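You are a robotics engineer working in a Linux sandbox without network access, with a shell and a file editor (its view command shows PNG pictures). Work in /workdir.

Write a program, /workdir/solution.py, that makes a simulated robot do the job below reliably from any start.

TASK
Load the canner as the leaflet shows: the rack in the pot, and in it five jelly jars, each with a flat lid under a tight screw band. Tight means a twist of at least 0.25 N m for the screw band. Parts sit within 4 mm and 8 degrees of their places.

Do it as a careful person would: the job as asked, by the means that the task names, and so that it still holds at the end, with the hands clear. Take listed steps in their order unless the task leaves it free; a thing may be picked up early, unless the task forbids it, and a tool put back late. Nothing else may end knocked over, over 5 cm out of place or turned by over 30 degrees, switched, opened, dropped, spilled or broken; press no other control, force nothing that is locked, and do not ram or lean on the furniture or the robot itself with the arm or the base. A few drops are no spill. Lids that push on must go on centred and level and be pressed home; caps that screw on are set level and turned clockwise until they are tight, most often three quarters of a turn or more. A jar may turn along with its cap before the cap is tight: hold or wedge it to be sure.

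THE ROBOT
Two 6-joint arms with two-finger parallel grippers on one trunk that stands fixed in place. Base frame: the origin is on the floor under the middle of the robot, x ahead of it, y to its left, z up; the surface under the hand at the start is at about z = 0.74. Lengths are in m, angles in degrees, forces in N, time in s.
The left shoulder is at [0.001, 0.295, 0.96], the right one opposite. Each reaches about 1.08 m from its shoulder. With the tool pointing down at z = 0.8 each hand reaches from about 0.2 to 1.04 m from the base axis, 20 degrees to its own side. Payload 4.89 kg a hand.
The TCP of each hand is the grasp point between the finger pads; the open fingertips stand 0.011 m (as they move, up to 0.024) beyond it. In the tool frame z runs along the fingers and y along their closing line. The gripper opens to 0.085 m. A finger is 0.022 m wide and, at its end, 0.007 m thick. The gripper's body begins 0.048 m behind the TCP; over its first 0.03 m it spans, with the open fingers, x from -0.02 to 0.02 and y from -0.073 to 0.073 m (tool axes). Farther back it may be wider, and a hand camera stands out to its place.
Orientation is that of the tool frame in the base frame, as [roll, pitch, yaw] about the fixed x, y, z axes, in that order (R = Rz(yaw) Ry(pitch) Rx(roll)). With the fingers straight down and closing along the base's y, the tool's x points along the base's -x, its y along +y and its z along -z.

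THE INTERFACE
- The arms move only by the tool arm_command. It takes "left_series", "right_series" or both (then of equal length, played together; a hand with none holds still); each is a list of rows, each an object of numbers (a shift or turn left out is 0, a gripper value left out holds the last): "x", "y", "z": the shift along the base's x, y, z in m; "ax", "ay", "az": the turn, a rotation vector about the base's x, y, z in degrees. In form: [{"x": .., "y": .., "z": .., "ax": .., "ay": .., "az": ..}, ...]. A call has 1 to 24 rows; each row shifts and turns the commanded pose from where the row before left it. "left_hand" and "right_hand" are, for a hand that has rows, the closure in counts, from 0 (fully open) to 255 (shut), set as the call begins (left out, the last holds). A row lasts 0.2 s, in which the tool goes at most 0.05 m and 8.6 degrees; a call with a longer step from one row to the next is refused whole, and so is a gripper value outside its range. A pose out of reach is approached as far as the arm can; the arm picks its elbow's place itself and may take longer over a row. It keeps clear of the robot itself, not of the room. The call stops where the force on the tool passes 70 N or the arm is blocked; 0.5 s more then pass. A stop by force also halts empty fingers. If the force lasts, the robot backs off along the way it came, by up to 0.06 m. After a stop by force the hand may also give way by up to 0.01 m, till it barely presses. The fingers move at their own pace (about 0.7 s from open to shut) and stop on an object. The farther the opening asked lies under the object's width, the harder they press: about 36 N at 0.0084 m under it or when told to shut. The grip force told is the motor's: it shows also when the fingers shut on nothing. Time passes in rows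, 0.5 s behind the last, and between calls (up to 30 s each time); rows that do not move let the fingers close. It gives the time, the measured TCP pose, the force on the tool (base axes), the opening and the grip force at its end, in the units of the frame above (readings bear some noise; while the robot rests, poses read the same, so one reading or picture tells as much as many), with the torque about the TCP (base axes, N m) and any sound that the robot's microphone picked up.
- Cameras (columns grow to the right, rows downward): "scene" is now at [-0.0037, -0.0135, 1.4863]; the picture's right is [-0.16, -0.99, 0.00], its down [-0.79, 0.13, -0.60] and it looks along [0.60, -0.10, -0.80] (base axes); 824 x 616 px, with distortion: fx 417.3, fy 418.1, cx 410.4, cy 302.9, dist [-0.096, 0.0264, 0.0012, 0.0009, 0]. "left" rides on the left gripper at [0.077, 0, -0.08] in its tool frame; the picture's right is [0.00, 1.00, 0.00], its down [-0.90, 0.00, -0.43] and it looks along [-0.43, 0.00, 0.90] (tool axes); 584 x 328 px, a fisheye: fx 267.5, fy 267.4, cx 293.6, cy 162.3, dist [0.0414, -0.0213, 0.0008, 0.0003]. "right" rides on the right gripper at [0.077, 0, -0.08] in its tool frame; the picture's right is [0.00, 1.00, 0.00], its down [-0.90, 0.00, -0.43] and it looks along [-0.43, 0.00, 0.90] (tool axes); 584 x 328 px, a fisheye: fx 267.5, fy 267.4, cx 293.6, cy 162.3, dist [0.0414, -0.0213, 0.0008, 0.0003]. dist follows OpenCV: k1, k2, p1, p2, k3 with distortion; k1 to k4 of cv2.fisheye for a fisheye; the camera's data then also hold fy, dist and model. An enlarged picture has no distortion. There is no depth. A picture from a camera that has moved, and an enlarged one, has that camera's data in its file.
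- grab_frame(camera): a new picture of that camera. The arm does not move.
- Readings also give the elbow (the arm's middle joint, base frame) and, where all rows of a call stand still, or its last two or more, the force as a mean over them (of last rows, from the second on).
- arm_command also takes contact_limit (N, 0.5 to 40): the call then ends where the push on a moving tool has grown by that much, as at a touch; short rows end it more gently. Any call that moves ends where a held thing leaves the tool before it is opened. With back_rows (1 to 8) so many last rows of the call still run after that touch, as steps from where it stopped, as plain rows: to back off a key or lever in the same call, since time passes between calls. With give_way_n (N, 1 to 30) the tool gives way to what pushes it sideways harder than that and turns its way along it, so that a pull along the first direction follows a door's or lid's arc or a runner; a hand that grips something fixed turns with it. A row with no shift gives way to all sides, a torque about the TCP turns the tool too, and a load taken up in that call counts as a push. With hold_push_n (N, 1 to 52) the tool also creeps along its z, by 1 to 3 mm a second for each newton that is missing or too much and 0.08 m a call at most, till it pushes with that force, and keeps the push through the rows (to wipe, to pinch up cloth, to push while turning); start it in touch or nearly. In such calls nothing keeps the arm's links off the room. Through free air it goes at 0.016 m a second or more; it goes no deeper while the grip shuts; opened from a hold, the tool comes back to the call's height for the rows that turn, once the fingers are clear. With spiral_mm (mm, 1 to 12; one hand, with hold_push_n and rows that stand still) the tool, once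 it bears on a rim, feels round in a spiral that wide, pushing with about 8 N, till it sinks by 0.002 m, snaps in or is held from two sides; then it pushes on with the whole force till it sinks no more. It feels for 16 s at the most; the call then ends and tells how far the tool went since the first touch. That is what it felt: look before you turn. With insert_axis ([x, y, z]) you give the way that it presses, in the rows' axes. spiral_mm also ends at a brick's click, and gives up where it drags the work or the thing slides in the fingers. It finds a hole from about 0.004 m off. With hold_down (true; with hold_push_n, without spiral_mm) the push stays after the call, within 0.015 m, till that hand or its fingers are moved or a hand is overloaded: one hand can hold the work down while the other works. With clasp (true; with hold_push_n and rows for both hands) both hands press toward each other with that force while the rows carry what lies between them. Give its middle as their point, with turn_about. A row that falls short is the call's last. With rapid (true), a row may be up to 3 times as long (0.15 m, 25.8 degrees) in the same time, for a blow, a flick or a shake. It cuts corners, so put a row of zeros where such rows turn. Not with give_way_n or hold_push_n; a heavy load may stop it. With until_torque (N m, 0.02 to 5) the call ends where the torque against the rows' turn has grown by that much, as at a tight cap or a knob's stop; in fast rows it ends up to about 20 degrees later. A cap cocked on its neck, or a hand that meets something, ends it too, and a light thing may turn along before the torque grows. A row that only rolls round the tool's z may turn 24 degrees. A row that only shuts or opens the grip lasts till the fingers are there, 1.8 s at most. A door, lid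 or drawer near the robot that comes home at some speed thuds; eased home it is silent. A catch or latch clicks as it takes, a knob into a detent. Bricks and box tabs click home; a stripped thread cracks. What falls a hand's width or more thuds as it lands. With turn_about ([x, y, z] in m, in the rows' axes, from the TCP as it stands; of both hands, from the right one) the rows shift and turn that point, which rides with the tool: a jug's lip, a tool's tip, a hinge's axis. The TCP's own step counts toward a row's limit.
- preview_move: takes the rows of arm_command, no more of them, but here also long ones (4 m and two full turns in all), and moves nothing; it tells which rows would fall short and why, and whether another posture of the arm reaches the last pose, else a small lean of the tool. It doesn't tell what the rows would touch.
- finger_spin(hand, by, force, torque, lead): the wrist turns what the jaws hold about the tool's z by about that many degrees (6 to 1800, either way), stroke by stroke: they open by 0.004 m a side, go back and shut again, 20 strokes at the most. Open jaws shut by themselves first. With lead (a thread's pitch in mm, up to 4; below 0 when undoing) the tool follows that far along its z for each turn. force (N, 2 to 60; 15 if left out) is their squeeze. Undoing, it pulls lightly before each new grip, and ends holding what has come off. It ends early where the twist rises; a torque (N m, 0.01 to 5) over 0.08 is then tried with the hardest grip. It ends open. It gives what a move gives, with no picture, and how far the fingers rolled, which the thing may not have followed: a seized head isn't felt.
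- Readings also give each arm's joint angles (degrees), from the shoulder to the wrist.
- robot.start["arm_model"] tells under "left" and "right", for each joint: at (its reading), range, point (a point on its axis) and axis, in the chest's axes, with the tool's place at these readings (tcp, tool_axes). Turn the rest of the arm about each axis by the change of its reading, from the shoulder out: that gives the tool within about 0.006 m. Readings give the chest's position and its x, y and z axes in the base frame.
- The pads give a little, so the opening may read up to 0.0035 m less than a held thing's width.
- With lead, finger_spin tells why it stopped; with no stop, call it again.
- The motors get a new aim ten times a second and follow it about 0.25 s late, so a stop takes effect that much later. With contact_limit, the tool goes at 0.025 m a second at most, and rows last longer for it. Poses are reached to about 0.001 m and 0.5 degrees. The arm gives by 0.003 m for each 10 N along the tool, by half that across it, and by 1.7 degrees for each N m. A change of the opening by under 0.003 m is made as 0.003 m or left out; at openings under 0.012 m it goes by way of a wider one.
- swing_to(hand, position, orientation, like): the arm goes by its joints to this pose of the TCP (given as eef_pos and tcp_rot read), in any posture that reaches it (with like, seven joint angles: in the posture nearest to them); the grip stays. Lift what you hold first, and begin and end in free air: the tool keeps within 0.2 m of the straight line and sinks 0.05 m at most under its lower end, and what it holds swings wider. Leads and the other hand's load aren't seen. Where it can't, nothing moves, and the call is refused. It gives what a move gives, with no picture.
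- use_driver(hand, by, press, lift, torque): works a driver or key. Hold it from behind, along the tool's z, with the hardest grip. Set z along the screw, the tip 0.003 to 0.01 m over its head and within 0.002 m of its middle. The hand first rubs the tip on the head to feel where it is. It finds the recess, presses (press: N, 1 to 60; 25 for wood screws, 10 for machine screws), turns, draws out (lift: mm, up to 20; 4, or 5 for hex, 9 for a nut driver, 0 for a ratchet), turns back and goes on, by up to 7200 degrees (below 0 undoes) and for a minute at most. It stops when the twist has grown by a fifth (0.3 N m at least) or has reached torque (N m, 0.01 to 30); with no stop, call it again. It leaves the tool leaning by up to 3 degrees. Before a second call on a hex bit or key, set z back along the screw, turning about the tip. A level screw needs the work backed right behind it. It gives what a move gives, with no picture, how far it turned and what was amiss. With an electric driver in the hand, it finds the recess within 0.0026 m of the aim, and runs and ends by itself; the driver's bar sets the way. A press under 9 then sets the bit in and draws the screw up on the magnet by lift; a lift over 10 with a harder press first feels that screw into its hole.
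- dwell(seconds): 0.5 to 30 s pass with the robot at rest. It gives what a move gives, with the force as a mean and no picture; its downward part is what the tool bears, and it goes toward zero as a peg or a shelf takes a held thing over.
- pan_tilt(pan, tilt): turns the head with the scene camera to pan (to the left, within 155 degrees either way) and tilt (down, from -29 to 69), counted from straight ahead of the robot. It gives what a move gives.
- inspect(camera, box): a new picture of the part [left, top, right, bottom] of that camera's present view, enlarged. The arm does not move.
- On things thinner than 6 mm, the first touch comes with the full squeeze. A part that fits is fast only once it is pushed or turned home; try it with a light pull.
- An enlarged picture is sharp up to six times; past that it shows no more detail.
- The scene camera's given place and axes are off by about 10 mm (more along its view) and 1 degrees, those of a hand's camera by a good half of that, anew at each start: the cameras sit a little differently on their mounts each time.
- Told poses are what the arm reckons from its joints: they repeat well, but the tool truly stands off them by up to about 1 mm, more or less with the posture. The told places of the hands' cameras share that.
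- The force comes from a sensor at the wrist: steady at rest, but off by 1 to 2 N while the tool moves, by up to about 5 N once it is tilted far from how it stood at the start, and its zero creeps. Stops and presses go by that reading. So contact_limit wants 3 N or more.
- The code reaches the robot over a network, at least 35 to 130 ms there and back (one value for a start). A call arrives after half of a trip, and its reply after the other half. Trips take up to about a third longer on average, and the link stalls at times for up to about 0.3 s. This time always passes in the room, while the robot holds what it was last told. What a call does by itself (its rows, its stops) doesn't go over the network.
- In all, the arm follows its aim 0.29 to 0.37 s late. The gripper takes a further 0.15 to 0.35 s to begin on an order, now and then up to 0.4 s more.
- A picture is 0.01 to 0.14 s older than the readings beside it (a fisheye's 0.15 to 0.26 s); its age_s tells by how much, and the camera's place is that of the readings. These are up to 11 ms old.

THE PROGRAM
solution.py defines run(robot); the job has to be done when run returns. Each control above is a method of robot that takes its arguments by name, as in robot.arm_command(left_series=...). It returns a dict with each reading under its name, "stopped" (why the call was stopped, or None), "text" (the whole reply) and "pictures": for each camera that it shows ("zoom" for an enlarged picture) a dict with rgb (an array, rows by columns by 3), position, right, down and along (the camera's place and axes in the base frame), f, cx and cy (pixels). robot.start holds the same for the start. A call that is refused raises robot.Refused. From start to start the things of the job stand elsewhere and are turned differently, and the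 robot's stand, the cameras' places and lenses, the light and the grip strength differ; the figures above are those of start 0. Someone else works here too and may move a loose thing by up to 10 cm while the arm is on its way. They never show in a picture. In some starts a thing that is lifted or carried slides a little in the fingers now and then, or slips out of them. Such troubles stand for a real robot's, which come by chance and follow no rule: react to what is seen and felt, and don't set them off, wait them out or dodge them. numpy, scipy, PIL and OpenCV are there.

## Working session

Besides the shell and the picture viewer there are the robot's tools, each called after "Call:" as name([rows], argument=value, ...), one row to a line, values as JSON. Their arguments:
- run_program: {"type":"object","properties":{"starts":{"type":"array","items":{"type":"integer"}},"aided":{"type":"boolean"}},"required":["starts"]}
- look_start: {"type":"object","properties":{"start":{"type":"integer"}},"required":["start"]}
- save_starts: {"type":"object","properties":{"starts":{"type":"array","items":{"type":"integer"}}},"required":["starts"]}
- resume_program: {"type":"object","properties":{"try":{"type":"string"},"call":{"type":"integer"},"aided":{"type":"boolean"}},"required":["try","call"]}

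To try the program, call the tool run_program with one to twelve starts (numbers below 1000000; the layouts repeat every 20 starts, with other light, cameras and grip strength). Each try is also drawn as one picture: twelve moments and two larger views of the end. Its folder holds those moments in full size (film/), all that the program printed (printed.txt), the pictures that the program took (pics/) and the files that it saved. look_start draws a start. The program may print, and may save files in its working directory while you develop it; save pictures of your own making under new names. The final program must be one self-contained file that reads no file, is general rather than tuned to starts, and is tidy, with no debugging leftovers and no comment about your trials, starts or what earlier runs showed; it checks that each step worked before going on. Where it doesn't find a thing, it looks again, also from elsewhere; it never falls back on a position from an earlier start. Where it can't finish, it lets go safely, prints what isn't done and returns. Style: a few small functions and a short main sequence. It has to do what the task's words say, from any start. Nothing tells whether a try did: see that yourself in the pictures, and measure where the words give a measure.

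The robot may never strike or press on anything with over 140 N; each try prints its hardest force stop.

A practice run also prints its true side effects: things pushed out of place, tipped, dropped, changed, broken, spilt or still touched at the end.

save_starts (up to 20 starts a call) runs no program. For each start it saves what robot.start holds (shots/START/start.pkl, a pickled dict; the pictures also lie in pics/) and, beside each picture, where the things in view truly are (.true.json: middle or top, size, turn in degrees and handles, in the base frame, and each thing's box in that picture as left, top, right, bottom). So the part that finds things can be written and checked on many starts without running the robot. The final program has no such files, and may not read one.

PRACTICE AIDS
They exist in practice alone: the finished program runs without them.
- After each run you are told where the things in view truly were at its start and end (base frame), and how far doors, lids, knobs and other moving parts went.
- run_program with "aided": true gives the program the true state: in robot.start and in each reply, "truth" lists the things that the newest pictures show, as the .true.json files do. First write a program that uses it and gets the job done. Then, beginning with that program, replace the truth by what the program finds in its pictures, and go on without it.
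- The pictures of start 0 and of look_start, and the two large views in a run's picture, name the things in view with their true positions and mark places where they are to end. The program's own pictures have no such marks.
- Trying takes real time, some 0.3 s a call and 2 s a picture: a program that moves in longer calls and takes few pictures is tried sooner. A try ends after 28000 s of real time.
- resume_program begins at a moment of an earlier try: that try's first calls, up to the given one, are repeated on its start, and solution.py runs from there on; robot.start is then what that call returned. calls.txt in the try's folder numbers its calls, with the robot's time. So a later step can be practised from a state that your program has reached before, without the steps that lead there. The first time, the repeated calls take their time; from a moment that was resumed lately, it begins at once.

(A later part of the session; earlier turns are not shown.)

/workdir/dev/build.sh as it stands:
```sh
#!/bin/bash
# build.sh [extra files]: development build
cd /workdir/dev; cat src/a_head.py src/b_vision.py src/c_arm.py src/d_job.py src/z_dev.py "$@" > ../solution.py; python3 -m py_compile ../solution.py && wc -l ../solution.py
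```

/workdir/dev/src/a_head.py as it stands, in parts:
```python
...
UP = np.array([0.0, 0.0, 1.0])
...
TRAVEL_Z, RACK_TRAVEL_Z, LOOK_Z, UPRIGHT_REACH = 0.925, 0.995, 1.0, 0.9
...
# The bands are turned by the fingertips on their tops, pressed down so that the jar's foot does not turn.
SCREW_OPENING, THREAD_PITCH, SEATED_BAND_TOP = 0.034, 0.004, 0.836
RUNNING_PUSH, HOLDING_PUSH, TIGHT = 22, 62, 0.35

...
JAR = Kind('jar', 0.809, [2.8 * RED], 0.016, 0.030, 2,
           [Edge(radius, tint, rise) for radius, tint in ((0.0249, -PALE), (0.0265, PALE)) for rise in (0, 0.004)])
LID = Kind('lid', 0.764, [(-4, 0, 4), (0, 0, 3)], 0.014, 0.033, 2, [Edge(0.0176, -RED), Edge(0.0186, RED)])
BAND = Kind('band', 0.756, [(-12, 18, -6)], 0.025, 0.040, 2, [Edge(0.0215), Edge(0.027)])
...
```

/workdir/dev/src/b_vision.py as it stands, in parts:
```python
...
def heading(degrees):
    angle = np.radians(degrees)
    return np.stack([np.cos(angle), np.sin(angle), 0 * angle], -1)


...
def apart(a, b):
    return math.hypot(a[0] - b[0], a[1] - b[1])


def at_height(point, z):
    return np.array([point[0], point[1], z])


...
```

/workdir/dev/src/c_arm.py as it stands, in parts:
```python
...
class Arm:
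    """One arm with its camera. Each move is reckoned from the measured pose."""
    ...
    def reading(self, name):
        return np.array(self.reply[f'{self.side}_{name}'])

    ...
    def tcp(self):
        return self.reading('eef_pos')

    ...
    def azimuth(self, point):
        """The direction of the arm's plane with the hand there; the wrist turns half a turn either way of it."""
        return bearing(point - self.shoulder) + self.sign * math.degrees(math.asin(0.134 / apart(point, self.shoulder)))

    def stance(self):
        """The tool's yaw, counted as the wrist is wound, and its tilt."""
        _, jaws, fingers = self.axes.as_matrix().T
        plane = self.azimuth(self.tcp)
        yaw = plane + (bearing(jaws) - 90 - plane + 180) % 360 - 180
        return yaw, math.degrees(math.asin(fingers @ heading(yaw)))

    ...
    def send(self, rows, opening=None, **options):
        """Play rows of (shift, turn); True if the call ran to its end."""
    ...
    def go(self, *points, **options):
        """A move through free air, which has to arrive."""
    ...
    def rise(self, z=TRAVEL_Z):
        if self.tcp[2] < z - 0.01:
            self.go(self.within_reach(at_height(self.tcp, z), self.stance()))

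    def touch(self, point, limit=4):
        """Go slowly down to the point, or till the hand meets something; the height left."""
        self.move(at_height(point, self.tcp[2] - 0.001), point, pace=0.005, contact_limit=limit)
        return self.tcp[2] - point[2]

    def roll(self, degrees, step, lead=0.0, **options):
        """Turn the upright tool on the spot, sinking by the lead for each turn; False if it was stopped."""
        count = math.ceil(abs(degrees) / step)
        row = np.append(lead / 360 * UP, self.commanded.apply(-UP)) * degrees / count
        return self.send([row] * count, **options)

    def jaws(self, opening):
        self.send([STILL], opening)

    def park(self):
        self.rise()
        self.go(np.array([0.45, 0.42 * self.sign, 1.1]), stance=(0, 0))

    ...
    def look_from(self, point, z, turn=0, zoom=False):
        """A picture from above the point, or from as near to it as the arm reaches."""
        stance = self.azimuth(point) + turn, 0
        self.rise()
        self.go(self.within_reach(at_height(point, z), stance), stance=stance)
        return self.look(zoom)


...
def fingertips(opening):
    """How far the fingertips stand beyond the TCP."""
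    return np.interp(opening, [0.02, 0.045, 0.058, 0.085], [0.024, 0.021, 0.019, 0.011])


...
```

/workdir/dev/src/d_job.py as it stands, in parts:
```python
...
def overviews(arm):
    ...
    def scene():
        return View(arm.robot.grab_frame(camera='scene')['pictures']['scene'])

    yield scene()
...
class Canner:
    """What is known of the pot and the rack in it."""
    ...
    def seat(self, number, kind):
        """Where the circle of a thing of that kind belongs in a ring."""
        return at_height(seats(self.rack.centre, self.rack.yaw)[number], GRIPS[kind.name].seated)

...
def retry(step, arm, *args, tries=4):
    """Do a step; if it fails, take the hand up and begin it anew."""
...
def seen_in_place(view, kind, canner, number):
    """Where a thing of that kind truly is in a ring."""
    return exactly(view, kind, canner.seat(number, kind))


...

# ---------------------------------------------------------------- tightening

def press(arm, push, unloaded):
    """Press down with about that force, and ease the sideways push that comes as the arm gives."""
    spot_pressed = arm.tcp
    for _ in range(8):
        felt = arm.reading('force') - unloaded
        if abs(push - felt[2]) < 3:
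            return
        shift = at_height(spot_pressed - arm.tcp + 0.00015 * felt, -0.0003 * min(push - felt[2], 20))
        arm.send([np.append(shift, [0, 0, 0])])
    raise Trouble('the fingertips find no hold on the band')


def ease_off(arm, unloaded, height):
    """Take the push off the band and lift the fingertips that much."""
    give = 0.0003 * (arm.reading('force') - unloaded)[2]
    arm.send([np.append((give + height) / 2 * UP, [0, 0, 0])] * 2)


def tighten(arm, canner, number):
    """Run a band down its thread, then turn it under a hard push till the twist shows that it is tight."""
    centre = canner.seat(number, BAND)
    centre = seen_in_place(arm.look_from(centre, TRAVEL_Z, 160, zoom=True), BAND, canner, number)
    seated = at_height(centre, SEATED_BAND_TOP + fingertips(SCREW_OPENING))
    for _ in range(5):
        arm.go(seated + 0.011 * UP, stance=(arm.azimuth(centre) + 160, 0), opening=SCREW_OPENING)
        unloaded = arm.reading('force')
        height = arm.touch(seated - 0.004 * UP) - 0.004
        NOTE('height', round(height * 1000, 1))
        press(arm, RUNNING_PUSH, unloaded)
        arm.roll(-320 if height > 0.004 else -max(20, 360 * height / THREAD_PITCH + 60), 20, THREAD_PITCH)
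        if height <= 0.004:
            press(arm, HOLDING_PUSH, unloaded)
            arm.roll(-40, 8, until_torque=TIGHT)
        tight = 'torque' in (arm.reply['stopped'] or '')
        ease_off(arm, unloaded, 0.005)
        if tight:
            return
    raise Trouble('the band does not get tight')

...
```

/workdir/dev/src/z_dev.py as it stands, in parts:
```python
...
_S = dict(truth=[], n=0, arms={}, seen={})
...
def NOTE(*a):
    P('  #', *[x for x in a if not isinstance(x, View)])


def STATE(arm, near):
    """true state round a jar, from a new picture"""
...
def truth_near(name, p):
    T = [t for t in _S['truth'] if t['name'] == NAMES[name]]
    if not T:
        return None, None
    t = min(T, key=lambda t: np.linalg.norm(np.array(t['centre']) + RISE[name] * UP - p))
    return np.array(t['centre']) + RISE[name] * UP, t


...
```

```bash
cd /workdir/dev; cat > lg.sh <<'EOF'
#!/bin/bash
# compact view of a press log
grep -v PIC $1/log.txt | sed -E 's/ d \[[^]]*\]//; s/stopped in row/STOP/; s/\((left|right) hand\)://; s/ \| pot [^|]*//; s/ \| lid [^|]*\|/ |/; s/,//g; s/ t0//g; s/0\.([0-9]{3,4})/.\1/g' | cut -c1-${2:-165}
EOF
chmod +x lg.sh; ./lg.sh ../runs/015_start0
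```

```text
   3  108.8 l 1 {'hand': 52} [.5583 -.1621 .8477] [-179.8 0.3 -100.1] F [-0.27 -0.03 0.79] T [-0.01 -0.02 0.02] w .0681 0.2   
   4  110.1 l 3  [.5583 -.1621 .9258] [179.7 0.3 -100.1] F [-0.2 -0.8 0.4] T [0.11 -0.01 0.0] w .0684 0.1   
   TRUE jar [.558 -.163 .793] y-104 | band [.558 -.163 .833] y-10| rack [.617 -.112 .814] y-86 REL 94
   6  112.4 l 7 {'hand': 127} [.5584 -.1623 .8676] [-179.9 0.0 -59.5] F [0.0 -0.5 0.8] T [0.07 -0.01 0.01] w .0432 0.0   
   7  113.7 l 4 {'contact_limit': 4} [.5584 -.1637 .863] [-179.9 0.0 -59.5] F [0.5 -0.6 1.9] T [0.06 0.05 0.03] w .0432 0.0 STOP 3  the force on the tool changed by 
  # height 5.8
   8  114.6 l 1  [.5585 -.1639 .8627] [-179.9 -0.1 -59.5] F [-0.6 0.6 10.5] T [0.1 0.14 0.03] w .0435 1.2   
   9  116.3 l 1  [.5586 -.164 .8622] [179.9 -0.2 -59.5] F [0.4 -2.2 10.2] T [0.11 0.06 -0.01] w .0456 0.0   
  10  117.8 l 1  [.559 -.164 .8635] [180.0 0.2 -59.5] F [-0.3 -0.1 3.9] T [0.05 -0.04 0.02] w .0393 0.1 STOP 1  the held thing left the tool; the commanded pose is n
  11  118.7 l 1  [.5587 -.1641 .8633] [-179.8 -0.1 -59.5] F [0.0 0.8 13.0] T [0.07 -0.04 0.02] w .0396 1.8   
  12  119.6 l 1  [.5587 -.164 .8632] [-179.9 -0.2 -59.5] F [0.2 -0.9 13.8] T [0.07 0.03 0.03] w .0396 1.4   
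  13  120.6 l 1  [.5589 -.1641 .8632] [-179.9 0.1 -59.5] F [-0.2 -0.9 15.5] T [0.02 0.03 0.02] w .0399 2.0   
  14  124.5 l 16  [.5596 -.1632 .8595] [-179.6 0.2 -19.6] F [1.7 0.7 16.6] T [0.1 -0.09 0.05] w .0405 3.0   
   TRUE jar [.559 -.163 .793] y-109 | band [.559 -.163 0.83] y30| rack [.617 -.113 .814] y-86 REL 139
  16  125.7 l 3  [.5576 -.1623 .8655] [179.8 0.4 -19.5] F [0.4 -0.2 -0.2] T [0.04 0.07 0.0] w .0432 0.1 STOP 3  the held thing left the tool; the commanded pose is n
  17  126.8 l 2  [.5577 -.1625 .8676] [179.8 0.4 -19.5] F [0.0 -0.4 0.1] T [0.06 -0.01 0.0] w .0432 0.0   
   TRUE jar [.557 -.163 .793] y-109 | band [.557 -.163 0.83] y30| rack [.617 -.113 .814] y-86 REL 139
  19  132.5 l 24 {'hand': 127} [.5575 -.1622 .8681] [-179.8 0.0 168.0] F [-0.1 0.1 0.5] T [-0.02 0.0 0.02] w .0432 0.1   
  20  136.8 l 18 {'hand': 127} [.5574 -.1622 .8682] [-179.9 0.1 -59.4] F [-0.1 0.3 0.1] T [-0.03 -0.01 0.0] w .0432 0.1   
  21  138.3 l 5 {'contact_limit': 4} [.5573 -.1632 .8595] [-179.9 0.1 -59.5] F [0.5 -0.6 1.7] T [0.06 0.05 0.03] w .0432 0.1 STOP 4  the force on the tool changed by
  # height 2.3
  22  139.2 l 1  [.5575 -.1634 .8592] [-179.9 0.0 -59.5] F [-1.0 1.0 10.5] T [0.03 0.12 0.03] w .0435 0.9   
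  23  140.8 l 1  [.5582 -.1634 .8599] [179.9 -0.1 -59.4] F [0.3 1.0 13.0] T [-0.06 0.0 0.02] w .0381 0.0   
  24  142.4 l 1  [.557 -.1631 .8595] [180.0 -0.3 -59.5] F [-0.3 -0.7 16.6] T [0.03 0.03 0.02] w .0411 2.3   
  25  144.8 l 8  [.5572 -.1632 .8579] [180.0 0.0 150.8] F [-0.1 -0.5 15.8] T [-0.04 0.0 0.07] w .0411 2.4   
   TRUE jar [.558 -.163 .793] y-121 | band [.558 -.163 .828] y-120| rack [.617 -.113 .814] y-86 REL 1
  27  145.8 l 1  [.5573 -.1633 .8576] [-180.0 0.0 150.7] F [-2.1 0.9 24.5] T [0.06 0.13 0.03] w .042 5.5   
  28  146.7 l 1  [.5572 -.1635 .8574] [-180.0 0.2 150.7] F [-1.1 0.9 27.9] T [0.04 0.09 0.02] w .0423 6.3   
  29  147.8 l 2  [.5582 -.1642 .8574] [-179.9 0.0 134.4] F [-0.8 0.7 26.6] T [0.15 0.09 0.1] w .0423 6.0   
   TRUE jar [.559 -.164 .793] y-136 | band [.559 -.164 .828] y-136| rack [.617 -.113 .814] y-86 REL 0
  31  149.1 l 2  [.5579 -.164 .8574] [180.0 0.3 118.1] F [-0.1 -0.8 28.5] T [0.04 0.1 0.12] w .0423 6.0   
   TRUE jar [.559 -.164 .793] y-152 | band [.559 -.164 .828] y-152| rack [.617 -.113 .814] y-86 REL 0
  33  151.4 l 1  [.5586 -.1639 .8561] [179.9 -0.2 117.7] F [0.6 -0.8 32.0] T [-0.05 -0.14 0.2] w .0468 9.8   
  34  152.3 l 1  [.5579 -.1636 .857] [179.7 0.5 117.6] F [1.2 -1.6 38.1] T [0.14 -0.17 -0.02] w .0423 10.1   
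  35  154.1 l 1  [.5578 -.1637 .8559] [179.7 0.0 117.7] F [2.0 -0.9 36.9] T [-0.01 -0.07 -0.02] w .0468 11.9   
  36  155.7 l 1  [.5574 -.1632 .8547] [-180.0 -0.1 117.8] F [-0.2 0.5 40.7] T [0.08 -0.07 -0.03] w .0513 23.0   
  37  156.8 l 2  [.5572 -.1632 .8552] [-179.9 0.0 101.3] F [1.8 1.6 39.3] T [-0.01 0.0 0.22] w .0468 14.0   
   TRUE jar [.556 -.163 .793] y-168 | band [.556 -.163 .828] y-169| rack [.617 -.113 .814] y-86 REL -1
  39  158.1 l 2  [.5569 -.163 .8552] [180.0 0.1 84.9] F [2.1 0.2 43.1] T [-0.07 -0.1 0.29] w .0468 13.7   
   TRUE jar [.556 -.163 .793] y176 | band [.556 -.163 .828] y175| rack [.617 -.113 .814] y-86 REL -1
  41  159.2 l 1  [.5574 -.1632 .8548] [-179.8 0.0 84.5] F [0.4 2.8 43.4] T [0.07 0.14 0.1] w .0477 15.4   
  42  160.1 l 1  [.5578 -.1632 .8545] [-179.7 0.1 84.4] F [-0.7 1.4 46.9] T [0.03 0.29 0.06] w .048 17.4   
  43  161.8 l 1  [.5575 -.1633 .8541] [-179.8 -0.1 84.3] F [0.6 1.5 50.0] T [-0.01 0.12 0.02] w .0501 19.5   
  44  162.9 l 2  [.5571 -.1634 .8541] [-180.0 0.2 68.4] F [-0.5 -1.3 45.1] T [0.04 0.1 0.25] w .0495 18.8   
   TRUE jar [.556 -.163 .793] y160 | band [.556 -.163 .828] y158| rack [.617 -.113 .814] y-86 REL -2
  46  164.2 l 2  [.5567 -.1635 .8538] [179.8 0.1 51.7] F [0.1 -1.8 50.6] T [0.11 -0.03 0.32] w .0501 20.1   
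   TRUE jar [.556 -.162 .793] y143 | band [.556 -.162 .828] y142| rack [.617 -.113 .814] y-86 REL -1
  48  166.0 l 1  [.5577 -.1641 .8545] [-179.6 -0.3 51.3] F [-0.2 -1.2 53.9] T [0.19 0.18 0.02] w .0477 19.2   
  49  166.9 l 1  [.5575 -.164 .8536] [-179.7 -0.2 51.3] F [-0.2 -0.6 55.0] T [0.16 0.26 0.01] w .0501 22.6   
  50  168.4 l 1  [.5575 -.1636 .854] [179.9 0.2 51.3] F [-1.7 -2.8 57.2] T [0.06 0.25 0.01] w .0489 22.8   
  51  169.6 l 2  [.5577 -.1625 .8533] [-180.0 0.2 35.3] F [0.1 -1.2 55.8] T [0.1 -0.01 0.37] w .0504 23.7   
   TRUE jar [.557 -.161 .793] y127 | band [.557 -.161 .828] y125| rack [.617 -.113 .814] y-86 REL -2
  53  170.9 l 2  [.5576 -.1622 .8532] [179.7 0.1 18.9] F [-1.3 -0.1 56.2] T [0.14 0.08 0.31] w .0504 23.5   
   TRUE jar [.558 -.161 .793] y111 | band [.558 -.161 .828] y109| rack [.617 -.113 .814] y-86 REL -2
  55  173.1 l 4  [.5546 -.1592 .8585] [-178.9 0.7 18.0] F [0.2 0.7 2.1] T [0.03 0.05 0.02] w .0432 0.1 STOP 4  the held thing left the tool; the commanded pose is no
  56  174.3 l 2  [.5544 -.1591 .8685] [-180.0 0.8 17.9] F [-0.1 -0.5 0.6] T [0.07 -0.04 0.0] w .0432 0.0   
   TRUE jar [.556 -.163 .793] y110 | band [.556 -.163 .828] y108| rack [.616 -.112 .814] y-86 REL -2
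  58  180.0 l 24 {'hand': 133} [.5545 -.1613 .8682] [-180.0 0.3 -153.8] F [-0.2 -0.3 0.6] T [0.05 -0.03 0.01] w .0399 0.0   
  59  183.3 l 13 {'hand': 133} [.5548 -.1627 .8684] [179.9 0.0 -59.3] F [-0.5 0.2 0.5] T [-0.03 -0.06 0.01] w .0399 0.0   
  60  184.9 l 5 {'contact_limit': 4} [.5562 -.1631 .8585] [179.9 0.0 -59.4] F [-0.4 0.0 1.9] T [0.0 -0.04 0.02] w .0399 0.0 STOP 5  the force on the tool changed by 
  # height 1.0
  61  185.8 l 1  [.5563 -.1631 .8582] [-180.0 -0.1 -59.4] F [-1.4 1.7 10.0] T [0.07 0.06 0.02] w .0405 0.8   
  62  186.7 l 1  [.5566 -.1631 .858] [179.9 -0.1 -59.4] F [-2.9 3.0 18.4] T [0.11 0.09 0.02] w .0411 3.0   
  63  188.3 l 1  [.5561 -.1635 .8582] [-179.7 -0.1 -59.4] F [-2.3 1.7 29.6] T [-0.06 0.14 0.02] w .0396 9.3   
  64  189.2 l 1  [.5564 -.1635 .8581] [-180.0 -0.1 -59.4] F [-2.1 2.2 37.5] T [0.17 -0.04 0.02] w .0393 8.4   
  65  191.1 l 1  [.557 -.1633 .8577] [179.9 -0.3 -59.4] F [-0.2 0.9 43.4] T [0.01 -0.01 0.03] w .0417 9.5   
  66  192.6 l 1  [.5565 -.1638 .8572] [-179.6 -0.1 -59.4] F [-2.1 1.6 49.2] T [0.13 0.05 0.02] w .0432 12.3   
  67  193.5 l 1  [.557 -.1634 .8578] [-180.0 -0.1 -59.4] F [1.4 -1.2 47.9] T [0.05 0.08 0.03] w .0399 11.0   
  68  195.1 l 1  [.5567 -.1633 .8568] [-179.9 0.2 -59.4] F [2.7 -2.8 49.6] T [0.06 -0.19 -0.01] w .0444 14.9   
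  69  196.8 l 2  [.5567 -.1633 .8534] [179.6 0.2 -75.7] F [4.2 -4.0 42.0] T [-0.03 -0.11 0.16] w .0561 17.8   
   TRUE jar [.556 -.163 .793] y94 | band [.556 -.163 .828] y92| rack [.616 -.112 .814] y-86 REL -2
  71  198.1 l 2  [.5564 -.163 .8564] [179.7 0.0 -92.0] F [0.5 -1.8 46.9] T [0.05 0.15 0.29] w .0453 14.8   
   TRUE jar [.555 -.162 .793] y78 | band [.555 -.162 .828] y75| rack [.616 -.112 .814] y-86 REL -3
  73  199.2 l 1  [.5565 -.1631 .856] [179.6 0.1 -92.4] F [-0.3 3.0 61.1] T [0.05 0.23 0.12] w .0468 19.6   
  74  200.1 l 1  [.5562 -.163 .8559] [179.9 0.0 -92.5] F [0.4 0.4 63.4] T [0.05 0.11 0.06] w .0468 19.7   
  75  201.2 l 2  [.5565 -.1632 .8559] [-179.8 0.0 -108.5] F [0.4 -0.1 58.8] T [0.07 -0.01 0.34] w .0468 20.1   
   TRUE jar [.556 -.162 .793] y62 | band [.556 -.162 .828] y59| rack [.616 -.112 .814] y-86 REL -3
  77  202.6 l 2  [.5566 -.1632 .8559] [-179.6 0.3 -125.2] F [0.5 0.4 63.0] T [-0.01 -0.09 0.33] w .0468 19.6   
   TRUE jar [.557 -.162 .793] y45 | band [.557 -.162 .828] y42| rack [.616 -.112 .814] y-86 REL -3
  79  204.7 l 4  [.5534 -.1611 .8588] [178.5 0.3 -125.6] F [-0.4 0.1 -0.1] T [0.0 -0.05 0.01] w .0411 0.1 STOP 4  the held thing left the tool; the commanded pose is
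  80  205.8 l 2  [.5533 -.1609 .8689] [179.8 0.2 -125.6] F [-0.1 -1.1 0.0] T [0.17 -0.01 0.0] w .0411 0.0   
   TRUE jar [.554 -0.16 .793] y45 | band [.554 -0.16 .828] y42| rack [.615 -.111 .814] y-87 REL -3
  82  207.2 l 3  [.5534 -.1611 .9252] [-179.8 0.4 -125.6] F [0.0 -0.2 0.6] T [0.04 -0.01 0.0] w .0411 0.1   
real time 57.0476241111755 cpu 1.49043612
```

```bash
cd /workdir/dev && cat > x1.py <<'EOF'


def press(arm, more):
    """Push down harder by that force (or less hard), offsetting how the arm gives outward under it."""
    plane = arm.azimuth(arm.tcp)
    row = np.append(-0.00007 * heading(plane) - 0.00034 * UP, 0.023 * heading(plane + 90)) * more
    count = math.ceil(abs(more) / 16 + 1e-6)
    arm.send([row / count] * count)


def experiment(robot):
    robot.start = dict(robot.dwell(seconds=0.5)); robot.start['pictures'] = {}
    arm = Arm(robot, 'left')
    arm.jaws(0.068); arm.rise()
    yaw = 160
    for stroke, opening in enumerate((0.042, 0.042, 0.042, 0.042, 0.039, 0.039, 0.039, 0.045, 0.045)):
        STATE(arm, arm.tcp)
        centre = truth_near('band', arm.tcp)[0]
        seated = at_height(centre, SEATED_BAND_TOP + fingertips(opening))
        yaw = 160 if stroke < 2 else yaw - 35
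        arm.go(seated + 0.011 * UP, stance=(arm.azimuth(centre) + yaw, 0), opening=opening)
        unloaded = arm.reading('force')
        height = arm.touch(seated - 0.004 * UP) - 0.004
        felt = lambda: (arm.reading('force') - unloaded)[2]
        if stroke < 2:
            press(arm, 16)
            arm.roll(-320 if stroke == 0 else -140, 20, THREAD_PITCH)
        if stroke:
            press(arm, 58 - felt())
            press(arm, 64 - felt())
            if stroke > 1:
                arm.roll(12, 8.4)
                STATE(arm, centre)
            arm.roll(-33, 8.4, **(dict(until_torque=0.33) if stroke % 2 else {}))
        press(arm, -felt())
        arm.go(at_height(arm.tcp, seated[2] + 0.011))
    STATE(arm, centre)
    arm.rise()
EOF
./build.sh x1.py
```

```text
967 ../solution.py
```

Call:
resume_program(try="005_start0", call=89, aided=true)

```text
start 0: the program ran to its end; ended at 250 s after 99 calls; force stops 0; side effects: none; picture: runs/016_start0/film.png
truly, at the start (base frame, m): canner pot middle [0.617, -0.112, 0.79], turned -86.0 degrees; jar rack middle [0.636, 0.226, 0.81], turned -86.0 degrees; jelly jar middle [0.404, -0.206, 0.779], turned -89.0 degrees; flat lid middle [0.689, -0.354, 0.763], turned -80.0 degrees; jelly jar middle [0.369, -0.292, 0.779], turned 113.0 degrees; flat lid middle [0.704, -0.437, 0.763], turned -80.0 degrees; jelly jar middle [0.438, -0.403, 0.779], turned -143.0 degrees; flat lid middle [0.72, -0.521, 0.763], turned -80.0 degrees; jelly jar middle [0.488, -0.526, 0.779], turned 44.0 degrees; flat lid middle [0.614, -0.41, 0.763], turned -80.0 degrees; jelly jar middle [0.479, -0.627, 0.779], turned -16.0 degrees; flat lid middle [0.629, -0.495, 0.763], turned -80.0 degrees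; screw band middle [0.399, -0.106, 0.748], turned -105.0 degrees; screw band middle [0.431, -0.016, 0.748], turned -91.0 degrees; screw band middle [0.409, 0.086, 0.748], turned 26.0 degrees; screw band middle [0.57, 0.426, 0.748], turned 94.0 degrees
truly, at the end (base frame, m): canner pot middle [0.617, -0.112, 0.79], turned -86.0 degrees; jar rack middle [0.615, -0.109, 0.814], turned -87.0 degrees; jelly jar middle [0.404, -0.206, 0.779], turned -89.0 degrees; flat lid middle [0.689, -0.354, 0.763], turned -80.0 degrees; jelly jar middle [0.369, -0.292, 0.779], turned 113.0 degrees; flat lid middle [0.704, -0.437, 0.763], turned -80.0 degrees; jelly jar middle [0.555, -0.158, 0.793], turned 123.0 degrees; flat lid middle [0.72, -0.521, 0.763], turned -80.0 degrees; jelly jar middle [0.488, -0.526, 0.779], turned 44.0 degrees; flat lid middle [0.554, -0.159, 0.833], turned -172.0 degrees; jelly jar middle [0.479, -0.627, 0.779], turned -16.0 degrees; flat lid middle [0.629, -0.495, 0.763], turned -80.0 degrees; screw band middle [0.399, -0.106, 0.748], turned -105.0 degrees; screw band middle [0.555, -0.158, 0.828], turned 122.0 degrees; screw band middle [0.409, 0.086, 0.748], turned 26.0 degrees; screw band middle [0.405, 0.241, 0.748], turned 72.0 degrees
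```

```bash
cd /workdir/dev; ./lg.sh ../runs/016_start0 145 | grep -v "hand':" | awk '!/ l [23]  \[[^]]*\.86[6-9]/'
```

```text
   4  110.2 l 3  [.5583 -.162 .9259] [179.7 0.3 -100.1] F [0.1 -0.6 0.5] T [0.08 0.02 -0.01] w .0681 0.1   
   TRUE jar [.558 -.163 .793] y-104 | band [.558 -.163 .833] y-10| rack [.617 -.112 .814] y-86 REL 94
   7  113.7 l 4 {'contact_limit': 4} [.5583 -.1637 .8631] [-179.9 0.1 -59.4] F [0.3 -0.3 1.9] T [0.05 0.01 0.02] w .0423 0.0 STOP 3  the force on
   8  114.8 l 2  [.5578 -.1632 .8629] [-179.9 -0.2 -59.4] F [0.7 -0.9 10.5] T [0.01 0.11 0.02] w .0423 0.8   
   9  118.7 l 16  [.5578 -.1633 .8596] [-179.8 -0.3 -19.3] F [0.4 -1.0 11.5] T [-0.03 -0.01 0.06] w .042 0.6   
  10  119.6 l 1  [.5579 -.1633 .8598] [-179.8 -0.3 -19.4] F [-0.7 0.6 5.0] T [-0.03 0.03 0.02] w .0417 0.0   
   TRUE jar [.558 -.164 .793] y-114 | band [.558 -.164 0.83] y31| rack [.617 -.112 .814] y-86 REL 145
  15  131.8 l 4 {'contact_limit': 4} [.5576 -.164 .8599] [179.8 0.3 -59.5] F [-0.5 0.4 1.8] T [-0.04 -0.03 0.01] w .0417 0.1 STOP 4  the force on
  16  132.9 l 2  [.5577 -.1637 .8596] [179.7 0.2 -59.5] F [0.4 -1.5 9.0] T [0.04 -0.09 0.0] w .042 1.6   
  17  135.1 l 7  [.5577 -.1638 .8583] [179.8 -0.7 160.6] F [0.5 0.7 10.7] T [0.08 -0.06 0.05] w .042 1.5   
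  18  137.2 l 3  [.5574 -.1639 .8538] [179.7 -0.6 160.6] F [2.6 -1.8 32.2] T [-0.06 -0.08 0.0] w .0564 12.7   
  19  139.3 l 3  [.557 -.164 .8557] [179.9 -0.6 160.7] F [3.1 -1.9 53.0] T [-0.03 -0.05 0.0] w .048 18.9   
  20  140.6 l 4 {'until_torque': 0.33} [.558 -.1635 .8579] [179.9 -0.6 145.0] F [-0.4 0.3 7.5] T [0.02 -0.03 -0.04] w .0423 0.2 STOP 3  the torqu
  21  141.6 l 1  [.558 -.1635 .8586] [179.9 -0.5 145.0] F [-0.6 0.7 5.8] T [-0.02 -0.02 0.02] w .0381 2.8   
   TRUE jar [.558 -.163 .793] y-124 | band [.558 -.163 .828] y-125| rack [.617 -.112 .814] y-86 REL -1
  25  149.2 l 5 {'contact_limit': 4} [.5583 -.1634 .8584] [-179.7 -0.2 -94.4] F [0.1 0.1 1.6] T [0.02 0.04 0.02] w .0417 0.1 STOP 5  the force on
  26  151.2 l 4  [.5579 -.1633 .8578] [-179.8 0.0 -94.4] F [2.4 -1.0 35.0] T [-0.02 0.1 -0.01] w .0408 10.0   
  27  153.1 l 2  [.5581 -.1633 .8538] [-179.8 0.0 -94.5] F [3.6 -2.9 45.5] T [-0.06 -0.18 0.05] w .0552 18.9   
  28  154.8 l 2  [.557 -.1634 .8564] [-179.5 0.2 -83.0] F [1.1 -0.6 53.0] T [-0.04 -0.19 -0.13] w .0456 15.9   
   TRUE jar [.557 -.163 .793] y-113 | band [.557 -.163 .828] y-114| rack [.617 -.112 .814] y-86 REL -1
  30  156.5 l 4  [.5573 -.163 .8564] [179.8 -0.1 -114.9] F [0.2 -0.2 53.5] T [0.0 -0.06 0.3] w .0453 15.3   
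  31  158.8 l 4  [.5574 -.1628 .8585] [180.0 -0.1 -115.3] F [-0.5 0.3 22.0] T [0.11 0.14 0.01] w .0384 3.9   
  32  159.8 l 2  [.5569 -.1624 .8586] [179.9 0.0 -115.4] F [2.0 -0.6 4.4] T [0.11 -0.04 0.0] w .0375 0.6   
   TRUE jar [.556 -.162 .793] y-145 | band [.556 -.162 .828] y-146| rack [.617 -.112 .814] y-86 REL -1
  36  163.8 l 4 {'contact_limit': 4} [.5558 -.1622 .8583] [-179.8 0.2 -129.7] F [0.7 0.1 2.0] T [0.05 0.08 0.01] w .0411 0.1 STOP 4  the force on
  37  165.8 l 4  [.5556 -.1623 .8578] [-179.9 0.3 -129.7] F [2.9 -0.8 34.7] T [0.02 -0.1 -0.01] w .0408 3.5   
  38  167.1 l 2  [.5555 -.1621 .8571] [-179.9 0.3 -129.7] F [1.9 -0.2 53.8] T [-0.19 -0.15 -0.02] w .0435 14.1   
  39  168.8 l 2  [.5556 -.162 .8562] [-179.7 0.2 -117.9] F [2.8 -1.7 49.4] T [-0.12 -0.17 -0.01] w .0468 16.4   
   TRUE jar [.556 -.161 .793] y-143 | band [.556 -.161 .828] y-136| rack [.617 -.112 .814] y-86 REL 7
  41  170.9 l 4 {'until_torque': 0.33} [.5554 -.1624 .856] [179.9 0.3 -150.3] F [2.0 -1.8 50.4] T [-0.1 -0.12 0.28] w .0471 17.5   
  42  173.1 l 4  [.5554 -.162 .8565] [179.9 0.2 -150.5] F [1.8 -0.9 17.9] T [-0.06 -0.07 0.03] w .0459 4.8   
  43  174.7 l 2  [.555 -.1619 .8587] [179.9 0.2 -150.6] F [-0.2 0.2 3.3] T [0.01 0.02 -0.01] w .0375 0.0 STOP 1  the held thing left the tool; th
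   TRUE jar [.556 -.161 .793] y-167 | band [.556 -.161 .828] y-168| rack [.617 -.112 .814] y-86 REL -1
  47  179.5 l 5 {'contact_limit': 4} [.5561 -.1621 .8586] [179.9 0.1 -164.4] F [0.4 -0.1 1.5] T [0.0 0.01 0.01] w .0387 0.0 STOP 5  the force on 
  48  181.6 l 4  [.5553 -.1618 .8546] [180.0 0.0 -164.4] F [3.6 -1.5 30.9] T [-0.17 -0.06 0.0] w .0531 13.2   
  49  183.5 l 3  [.5555 -.1623 .8565] [179.7 -0.1 -164.4] F [4.4 -1.7 56.0] T [-0.04 -0.18 -0.02] w .0444 16.4   
  50  185.4 l 2  [.5554 -.1622 .8579] [180.0 0.1 -152.3] F [3.5 -1.0 57.5] T [-0.11 -0.29 0.02] w .0384 13.0   
   TRUE jar [.556 -.161 .793] y-165 | band [.555 -.161 .828] y-156| rack [.617 -.112 .814] y-86 REL 9
  52  187.1 l 4  [.555 -.1638 .8555] [-179.6 -0.1 174.8] F [2.7 -8.4 51.9] T [-0.38 -0.25 0.13] w .0429 15.6   
  53  189.3 l 4  [.5549 -.1625 .8561] [-179.8 -0.2 174.5] F [1.8 0.3 14.6] T [-0.1 0.0 0.01] w .0423 0.1   
  54  190.7 l 2  [.5533 -0.16 .8592] [179.3 -0.8 174.4] F [-0.4 -0.4 0.2] T [0.06 -0.05 0.0] w .0393 0.0 STOP 2  the held thing left the tool; th
   TRUE jar [.555 -0.16 .793] y173 | band [.555 -0.16 .828] y171| rack [.616 -.109 .814] y-86 REL -2
  58  194.9 l 5 {'contact_limit': 4} [.5556 -.1607 .8584] [179.8 0.1 160.6] F [0.2 0.2 1.4] T [-0.04 0.02 0.01] w .0393 0.3 STOP 5  the force on 
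  59  197.0 l 4  [.5549 -.1606 .857] [-180.0 0.0 160.7] F [1.5 -1.2 34.7] T [0.04 -0.04 0.01] w .042 8.6   
  60  198.1 l 2  [.5547 -.161 .857] [179.6 -0.1 160.7] F [1.9 -1.8 51.6] T [-0.02 -0.11 0.02] w .0408 13.6   
  61  200.4 l 2  [.5546 -.1603 .857] [179.6 -0.1 172.4] F [1.4 -0.9 54.2] T [-0.02 -0.18 0.0] w .0408 14.2   
   TRUE jar [.554 -.159 .793] y-176 | band [.554 -.159 .828] y-178| rack [.616 -.109 .814] y-86 REL -2
  63  201.9 l 4 {'until_torque': 0.33} [.5556 -.1605 .8584] [179.4 0.0 156.1] F [-0.5 -0.6 7.3] T [0.06 -0.04 0.06] w .0381 0.1 STOP 3  the torqu
  64  203.7 l 1  [.5554 -.1605 .8586] [179.8 0.0 156.0] F [0.5 0.4 1.9] T [-0.08 0.07 0.01] w .0393 0.1   
   TRUE jar [.555 -.159 .793] y168 | band [.555 -.159 .828] y166| rack [.616 -.109 .814] y-86 REL -2
  68  208.3 l 5 {'contact_limit': 4} [.5543 -0.16 .8585] [-179.9 0.1 125.6] F [-0.2 -0.3 1.9] T [0.05 -0.05 0.02] w .0393 0.6 STOP 5  the force o
  69  210.4 l 4  [.5543 -.1599 .8546] [-180.0 -0.1 125.7] F [0.8 -1.5 31.6] T [0.01 -0.08 0.02] w .0537 13.2   
  70  212.3 l 3  [.5544 -.1597 .8567] [-179.8 -0.3 125.7] F [2.2 -1.6 51.0] T [0.05 -0.16 0.01] w .0435 15.3   
  71  213.4 l 2  [.5535 -.1592 .8566] [180.0 -0.2 137.2] F [1.7 -0.1 51.8] T [0.08 -0.14 -0.26] w .0441 15.5   
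   TRUE jar [.554 -.159 .793] y179 | band [.554 -.159 .828] y177| rack [.616 -.109 .814] y-86 REL -2
  73  215.2 l 4  [.5536 -.1592 .8566] [-179.9 -0.4 105.1] F [1.0 0.3 55.0] T [0.04 -0.07 0.18] w .0441 16.1   
  74  217.6 l 4  [.5538 -.159 .8587] [-179.8 0.0 104.9] F [1.2 0.0 22.4] T [0.12 -0.06 -0.01] w .0351 3.0   
  75  219.3 l 2  [.5529 -.1589 .8588] [-179.7 -0.3 104.5] F [0.4 -0.3 0.8] T [0.07 0.04 0.03] w .0387 0.1 STOP 2  the held thing left the tool; t
   TRUE jar [.555 -.158 .793] y147 | band [.555 -.158 .828] y145| rack [.616 -.109 .814] y-87 REL -2
  79  223.5 l 5 {'contact_limit': 4} [.5545 -.1581 .8578] [-179.9 -0.1 90.8] F [-0.2 -0.3 1.9] T [0.05 0.0 0.01] w .0444 0.1 STOP 5  the force on
  80  225.6 l 4  [.5544 -.1581 .8575] [179.9 -0.3 90.8] F [2.8 -0.6 36.4] T [-0.08 -0.15 0.0] w .0441 9.9   
  81  227.6 l 2  [.5548 -.1578 .8557] [-179.8 -0.5 90.8] F [2.6 -1.4 46.8] T [-0.07 -0.12 -0.01] w .0489 16.3   
  82  228.7 l 2  [.5537 -.1581 .8558] [-179.8 -0.6 102.2] F [0.9 0.8 50.3] T [-0.03 -0.11 -0.23] w .0492 17.2   
   TRUE jar [.554 -.158 .793] y158 | band [.554 -.158 .828] y156| rack [.616 -.109 .814] y-87 REL -2
  84  230.2 l 4 {'until_torque': 0.33} [.5553 -.1582 .8577] [-179.9 -0.2 88.5] F [-0.5 0.8 7.3] T [0.0 0.02 0.06] w .0441 0.4 STOP 3  the torque 
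  85  231.0 l 1  [.5555 -.1584 .8584] [-179.8 -0.4 88.4] F [-0.9 0.5 3.7] T [0.02 -0.05 0.01] w .0411 0.7   
   TRUE jar [.555 -.158 .793] y144 | band [.555 -.158 .828] y142| rack [.616 -.109 .814] y-87 REL -2
  89  236.2 l 4 {'contact_limit': 4} [.5553 -.158 .8578] [-179.8 0.4 55.8] F [-0.3 0.2 1.6] T [0.02 -0.02 0.01] w .0447 0.1 STOP 4  the force on 
  90  238.4 l 4  [.5549 -.158 .8552] [-179.9 0.4 55.8] F [2.3 -1.7 32.3] T [-0.09 -0.28 0.02] w .0528 10.4   
  91  240.5 l 3  [.556 -.1587 .855] [-179.9 0.2 55.8] F [4.7 -4.1 51.1] T [-0.29 -0.4 0.02] w .0516 13.9   
  92  241.6 l 2  [.5563 -.1585 .8554] [-179.6 0.3 67.3] F [4.4 -2.2 53.6] T [-0.05 -0.21 -0.24] w .0501 17.7   
   TRUE jar [.554 -.158 .793] y154 | band [.554 -.158 .828] y153| rack [.616 -.109 .814] y-87 REL -1
  94  243.3 l 4  [.5559 -.1587 .8552] [179.8 0.6 35.5] F [4.0 -4.7 51.3] T [-0.22 -0.26 0.28] w .0501 18.0   
  95  245.5 l 4  [.5553 -.1582 .8573] [-180.0 0.3 34.9] F [0.8 0.0 24.7] T [0.01 -0.2 0.0] w .0435 4.3   
  96  247.1 l 2  [.5543 -.1569 .8582] [-179.4 0.6 35.1] F [0.6 -0.3 -0.3] T [0.04 0.08 0.01] w .0453 0.1 STOP 2  the held thing left the tool; th
   TRUE jar [.555 -.158 .793] y123 | band [.555 -.158 .828] y122| rack [.615 -.109 .814] y-87 REL -1
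  99  249.7 l 3  [.5554 -.1585 .9251] [179.9 0.7 35.1] F [0.3 -0.4 0.4] T [0.06 0.03 0.01] w .0453 0.1   
real time 782.8059175014496 cpu 1.701204639
```

```bash
cd /workdir/dev && python3 - <<'EOF'
s=open('src/d_job.py').read()
i=s.index('# ---------------------------------------------------------------- tightening')
s=s[:i]+'''# ---------------------------------------------------------------- tightening

def press(arm, push, unloaded):
    """Bring the downward push to that force, offsetting how the wrist gives outward under it."""
    plane, floor = arm.azimuth(arm.tcp), arm.tcp[2] - 0.008
    per_newton = np.append(-0.000085 * heading(plane) - 0.00045 * UP, 0.03 * heading(plane + 90))
    for _ in range(5):
        missing = push - arm.reading('force')[2] + unloaded
        rows = math.ceil(abs(missing) / 16)
        if abs(missing) < 3 or not arm.send([per_newton * missing / rows] * rows) or arm.tcp[2] < floor:
            break
    return arm.reading('force')[2] - unloaded > 0.7 * push


def screw_stroke(arm, seated):
    """One stroke of the wrist on a band: down its thread, and on under a hard push; the greatest twist there."""
    wound = arm.azimuth(seated) + STROKE / 2
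    arm.go(seated + 0.012 * UP, stance=(wound, 0), opening=SCREW_OPENING)
    unloaded, untwisted, twist = arm.reading('force')[2], arm.reading('wrist_torque')[2], 0
    height = arm.touch(seated - 0.003 * UP) - 0.003
    NOTE('height', round(height * 1000, 1))
    run_down = np.clip(360 * height / THREAD_PITCH + 20, 20, STROKE)
    if height > -0.0025 and press(arm, RUNNING_PUSH, unloaded) and arm.roll(-run_down, 20, THREAD_PITCH):
        for _ in range(int((STROKE - run_down) / 33) if arm.tcp[2] < seated[2] + 0.002 else 0):
            if twist >= TIGHT or not (press(arm, HOLDING_PUSH, unloaded) and arm.roll(-33, 8.4)):
                break
            twist = max(twist, arm.reading('wrist_torque')[2] - untwisted)
    press(arm, 0, unloaded)
    arm.go(at_height(arm.tcp, seated[2] + 0.014))
    arm.roll(wound - arm.stance()[0], 22)
    return twist


def tighten(arm, canner, number):
    """Screw a band on; the twist that it has been shown to take."""
    twist = 0
    centre = seen_in_place(arm.look_from(canner.seat(number, BAND), TRAVEL_Z, STROKE / 2, zoom=True), BAND, canner, number)
    for _ in range(4):
        twist = max(twist, screw_stroke(arm, at_height(centre, SEATED_TCP)))
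        NOTE('twist', twist); STATE(arm, centre)
        if twist >= TIGHT:
            break
    arm.rise()
    return twist


def run(robot):
    left, right, canner = Arm(robot, 'left'), Arm(robot, 'right'), Canner()
    left.park()
    right.park()
    retry(load_rack, left, canner, (left, right))
    retry(centre_rack, left, canner)
    left.park()
    retry(calibrate, right, canner.rack)
    for arm, kind in ((right, JAR), (right, LID), (left, BAND)):
        stock = []
        for number in range(5):
            retry(place, arm, kind, canner, number, stock)
        if kind is LID:
            arm.park()
    reach = {n: [apart(canner.seat(n, BAND), a.shoulder) for a in (left, right)] for n in range(5)}
    for_right = [n for n, (by_left, by_right) in reach.items() if by_left > max(by_right, UPRIGHT_REACH - 0.02)]
    twists = [retry(tighten, left, canner, n) for n in range(5) if n not in for_right]
    arm = left
    if for_right:
        left.park()
        arm = right
        twists += [retry(tighten, right, canner, n) for n in for_right]
    retry(centre_rack, arm, canner)
    arm.park()
    print(twists)
'''
open('src/d_job.py','w').write(s)
s=open('src/a_head.py').read()
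s=s.replace('''SCREW_OPENING, THREAD_PITCH, SEATED_BAND_TOP = 0.034, 0.004, 0.836
RUNNING_PUSH, HOLDING_PUSH, TIGHT = 22, 62, 0.35''','''SCREW_OPENING, SEATED_TCP, THREAD_PITCH, STROKE = 0.041, 0.8583, 0.004, 320
RUNNING_PUSH, HOLDING_PUSH, TIGHT = 17, 63, 0.31''')
open('src/a_head.py','w').write(s)
s=open('src/z_dev.py').read()
s=s.replace('''    arm.robot.grab_frame(camera='scene')
    out''','''    if not _S['truth']:
        return
    arm.robot.grab_frame(camera=arm.side)
    out''')
open('src/z_dev.py','w').write(s)
EOF
./build.sh
```

```text
946 ../solution.py
```

Call:
run_program(starts=[14,17,3], aided=true)

```text
start 14: the program ran to its end; ended at 142 s after 110 calls; force stops 0; side effects: none; picture: runs/017_start14/film.png
truly, at the start (base frame, m): canner pot middle [0.593, -0.073, 0.79], turned -88.0 degrees; jar rack middle [0.733, 0.272, 0.81], turned -37.0 degrees; jelly jar middle [0.409, -0.153, 0.779], turned -87.0 degrees; flat lid middle [0.684, -0.288, 0.763], turned -93.0 degrees; jelly jar middle [0.393, -0.278, 0.779], turned -154.0 degrees; flat lid middle [0.68, -0.373, 0.763], turned -93.0 degrees; jelly jar middle [0.429, -0.483, 0.779], turned 83.0 degrees; flat lid middle [0.676, -0.458, 0.763], turned -93.0 degrees; jelly jar middle [0.409, -0.385, 0.779], turned -43.0 degrees; flat lid middle [0.598, -0.326, 0.763], turned -93.0 degrees; jelly jar middle [0.484, -0.29, 0.779], turned 99.0 degrees; flat lid middle [0.594, -0.412, 0.763], turned -93.0 degrees; screw band middle [0.387, -0.057, 0.748], turned -109.0 degrees; screw band middle [0.396, 0.047, 0.748], turned -61.0 degrees; screw band middle [0.427, 0.143, 0.748], turned -87.0 degrees; screw band middle [0.399, 0.259, 0.748], turned 153.0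 degrees
truly, at the end (base frame, m): canner pot middle [0.593, -0.073, 0.79], turned -88.0 degrees; jar rack middle [0.597, -0.072, 0.814], turned -87.0 degrees; jelly jar middle [0.409, -0.153, 0.779], turned -87.0 degrees; flat lid middle [0.684, -0.288, 0.763], turned -93.0 degrees; jelly jar middle [0.393, -0.278, 0.779], turned -154.0 degrees; flat lid middle [0.68, -0.373, 0.763], turned -93.0 degrees; jelly jar middle [0.429, -0.483, 0.779], turned 83.0 degrees; flat lid middle [0.676, -0.458, 0.763], turned -93.0 degrees; jelly jar middle [0.676, -0.066, 0.793], turned -13.0 degrees; flat lid middle [0.598, -0.326, 0.763], turned -93.0 degrees; jelly jar middle [0.484, -0.29, 0.779], turned 99.0 degrees; flat lid middle [0.594, -0.412, 0.763], turned -93.0 degrees; screw band middle [0.387, -0.057, 0.748], turned -109.0 degrees; screw band middle [0.396, 0.047, 0.748], turned -61.0 degrees; screw band middle [0.427, 0.143, 0.748], turned -87.0 degrees; screw band middle [0.399, 0.259, 0.748], turned 153.0 degrees
ach
    centre = exactly(view, kind, nearest(view, kind, before, canner.pot))
                                 ~~~~~~~^^^^^^^^^^^^^^^^^^^^^^^^^^^^^^^^
  File "solution.py", line 451, in nearest
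    raise Trouble(f'the {kind.name} is not where it was')
<run_path>.Trouble: the jar is not where it was

start 17: the program ran to its end; ended at 32 s after 34 calls; force stops 0; side effects: none; picture: runs/017_start17/film.png
truly, at the start (base frame, m): canner pot middle [0.807, -0.067, 0.79], turned -99.0 degrees; jar rack middle [0.899, 0.375, 0.81], turned -103.0 degrees; jelly jar middle [0.593, -0.171, 0.779], turned -94.0 degrees; flat lid middle [0.916, -0.338, 0.763], turned -90.0 degrees; jelly jar middle [0.6, -0.255, 0.779], turned -95.0 degrees; flat lid middle [0.916, -0.423, 0.763], turned -90.0 degrees; jelly jar middle [0.704, -0.359, 0.779], turned -172.0 degrees; flat lid middle [0.916, -0.508, 0.763], turned -90.0 degrees; jelly jar middle [0.749, -0.618, 0.779], turned -140.0 degrees; flat lid middle [0.832, -0.38, 0.763], turned -90.0 degrees; jelly jar middle [0.692, -0.477, 0.779], turned 53.0 degrees; flat lid middle [0.832, -0.466, 0.763], turned -90.0 degrees; screw band middle [0.599, -0.021, 0.748], turned -96.0 degrees; screw band middle [0.608, 0.073, 0.748], turned -96.0 degrees; screw band middle [0.594, 0.161, 0.748], turned -90.0 degrees; screw band middle [0.624, 0.259, 0.748], turned -99.0 degrees
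truly, at the end (base frame, m): canner pot middle [0.807, -0.067, 0.79], turned -99.0 degrees; jar rack middle [0.899, 0.375, 0.81], turned -103.0 degrees; jelly jar middle [0.593, -0.171, 0.779], turned -94.0 degrees; flat lid middle [0.916, -0.338, 0.763], turned -90.0 degrees; jelly jar middle [0.6, -0.255, 0.779], turned -95.0 degrees; flat lid middle [0.916, -0.423, 0.763], turned -90.0 degrees; jelly jar middle [0.704, -0.359, 0.779], turned -172.0 degrees; flat lid middle [0.916, -0.508, 0.763], turned -90.0 degrees; jelly jar middle [0.749, -0.618, 0.779], turned -140.0 degrees; flat lid middle [0.832, -0.38, 0.763], turned -90.0 degrees; jelly jar middle [0.692, -0.477, 0.779], turned 53.0 degrees; flat lid middle [0.832, -0.466, 0.763], turned -90.0 degrees; screw band middle [0.599, -0.021, 0.748], turned -96.0 degrees; screw band middle [0.608, 0.073, 0.748], turned -96.0 degrees; screw band middle [0.594, 0.161, 0.748], turned -90.0 degrees; screw band middle [0.624, 0.259, 0.748], turned -99.0 degrees
File "solution.py", line 472, in find_rack
    return see_rack(view, nearest(view, RACK, guess))
                          ~~~~~~~^^^^^^^^^^^^^^^^^^^
  File "solution.py", line 451, in nearest
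    raise Trouble(f'the {kind.name} is not where it was')
<run_path>.Trouble: the rack is not where it was

start 3: the program ran to its end; ended at 128 s after 113 calls; force stops 0; side effects: none; picture: runs/017_start3/film.png
truly, at the start (base frame, m): canner pot middle [0.7, 0.007, 0.79], turned -87.0 degrees; jar rack middle [0.679, 0.312, 0.81], turned 3.0 degrees; jelly jar middle [0.49, -0.033, 0.779], turned 154.0 degrees; flat lid middle [0.789, -0.223, 0.763], turned -86.0 degrees; jelly jar middle [0.596, -0.211, 0.779], turned -96.0 degrees; flat lid middle [0.794, -0.307, 0.763], turned -86.0 degrees; jelly jar middle [0.502, -0.188, 0.779], turned 81.0 degrees; flat lid middle [0.8, -0.392, 0.763], turned -86.0 degrees; jelly jar middle [0.522, -0.483, 0.779], turned -55.0 degrees; flat lid middle [0.708, -0.27, 0.763], turned -86.0 degrees; jelly jar middle [0.578, -0.349, 0.779], turned -69.0 degrees; flat lid middle [0.713, -0.356, 0.763], turned -86.0 degrees; screw band middle [0.498, 0.07, 0.748], turned -83.0 degrees; screw band middle [0.47, 0.159, 0.748], turned -110.0 degrees; screw band middle [0.482, 0.257, 0.748], turned -83.0 degrees; screw band middle [0.503, 0.36, 0.748], turned -99.0 degrees
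truly, at the end (base frame, m): canner pot middle [0.7, 0.007, 0.79], turned -87.0 degrees; jar rack middle [0.7, 0.005, 0.814], turned -16.0 degrees; jelly jar middle [0.49, -0.033, 0.779], turned 154.0 degrees; flat lid middle [0.789, -0.223, 0.763], turned -86.0 degrees; jelly jar middle [0.596, -0.211, 0.779], turned -96.0 degrees; flat lid middle [0.794, -0.307, 0.763], turned -86.0 degrees; jelly jar middle [0.502, -0.188, 0.779], turned 81.0 degrees; flat lid middle [0.8, -0.392, 0.763], turned -86.0 degrees; jelly jar middle [0.522, -0.483, 0.779], turned -55.0 degrees; flat lid middle [0.708, -0.27, 0.763], turned -86.0 degrees; jelly jar middle [0.578, -0.349, 0.779], turned -69.0 degrees; flat lid middle [0.713, -0.356, 0.763], turned -86.0 degrees; screw band middle [0.498, 0.07, 0.748], turned -83.0 degrees; screw band middle [0.47, 0.159, 0.748], turned -110.0 degrees; screw band middle [0.482, 0.257, 0.748], turned -83.0 degrees; screw band middle [0.503, 0.36, 0.748], turned -99.0 degrees
setting = approach(arm, kind, guesses[0], canner, number)
                              ~~~~~~~~^^^^^^^^^^^^^^^^^^^^^^^^^^^^^^^^^^^^^^^
  File "solution.py", line 675, in approach
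    raise Trouble(f'the {kind.name} does not stay in its place')
<run_path>.Trouble: the jar does not stay in its place
```

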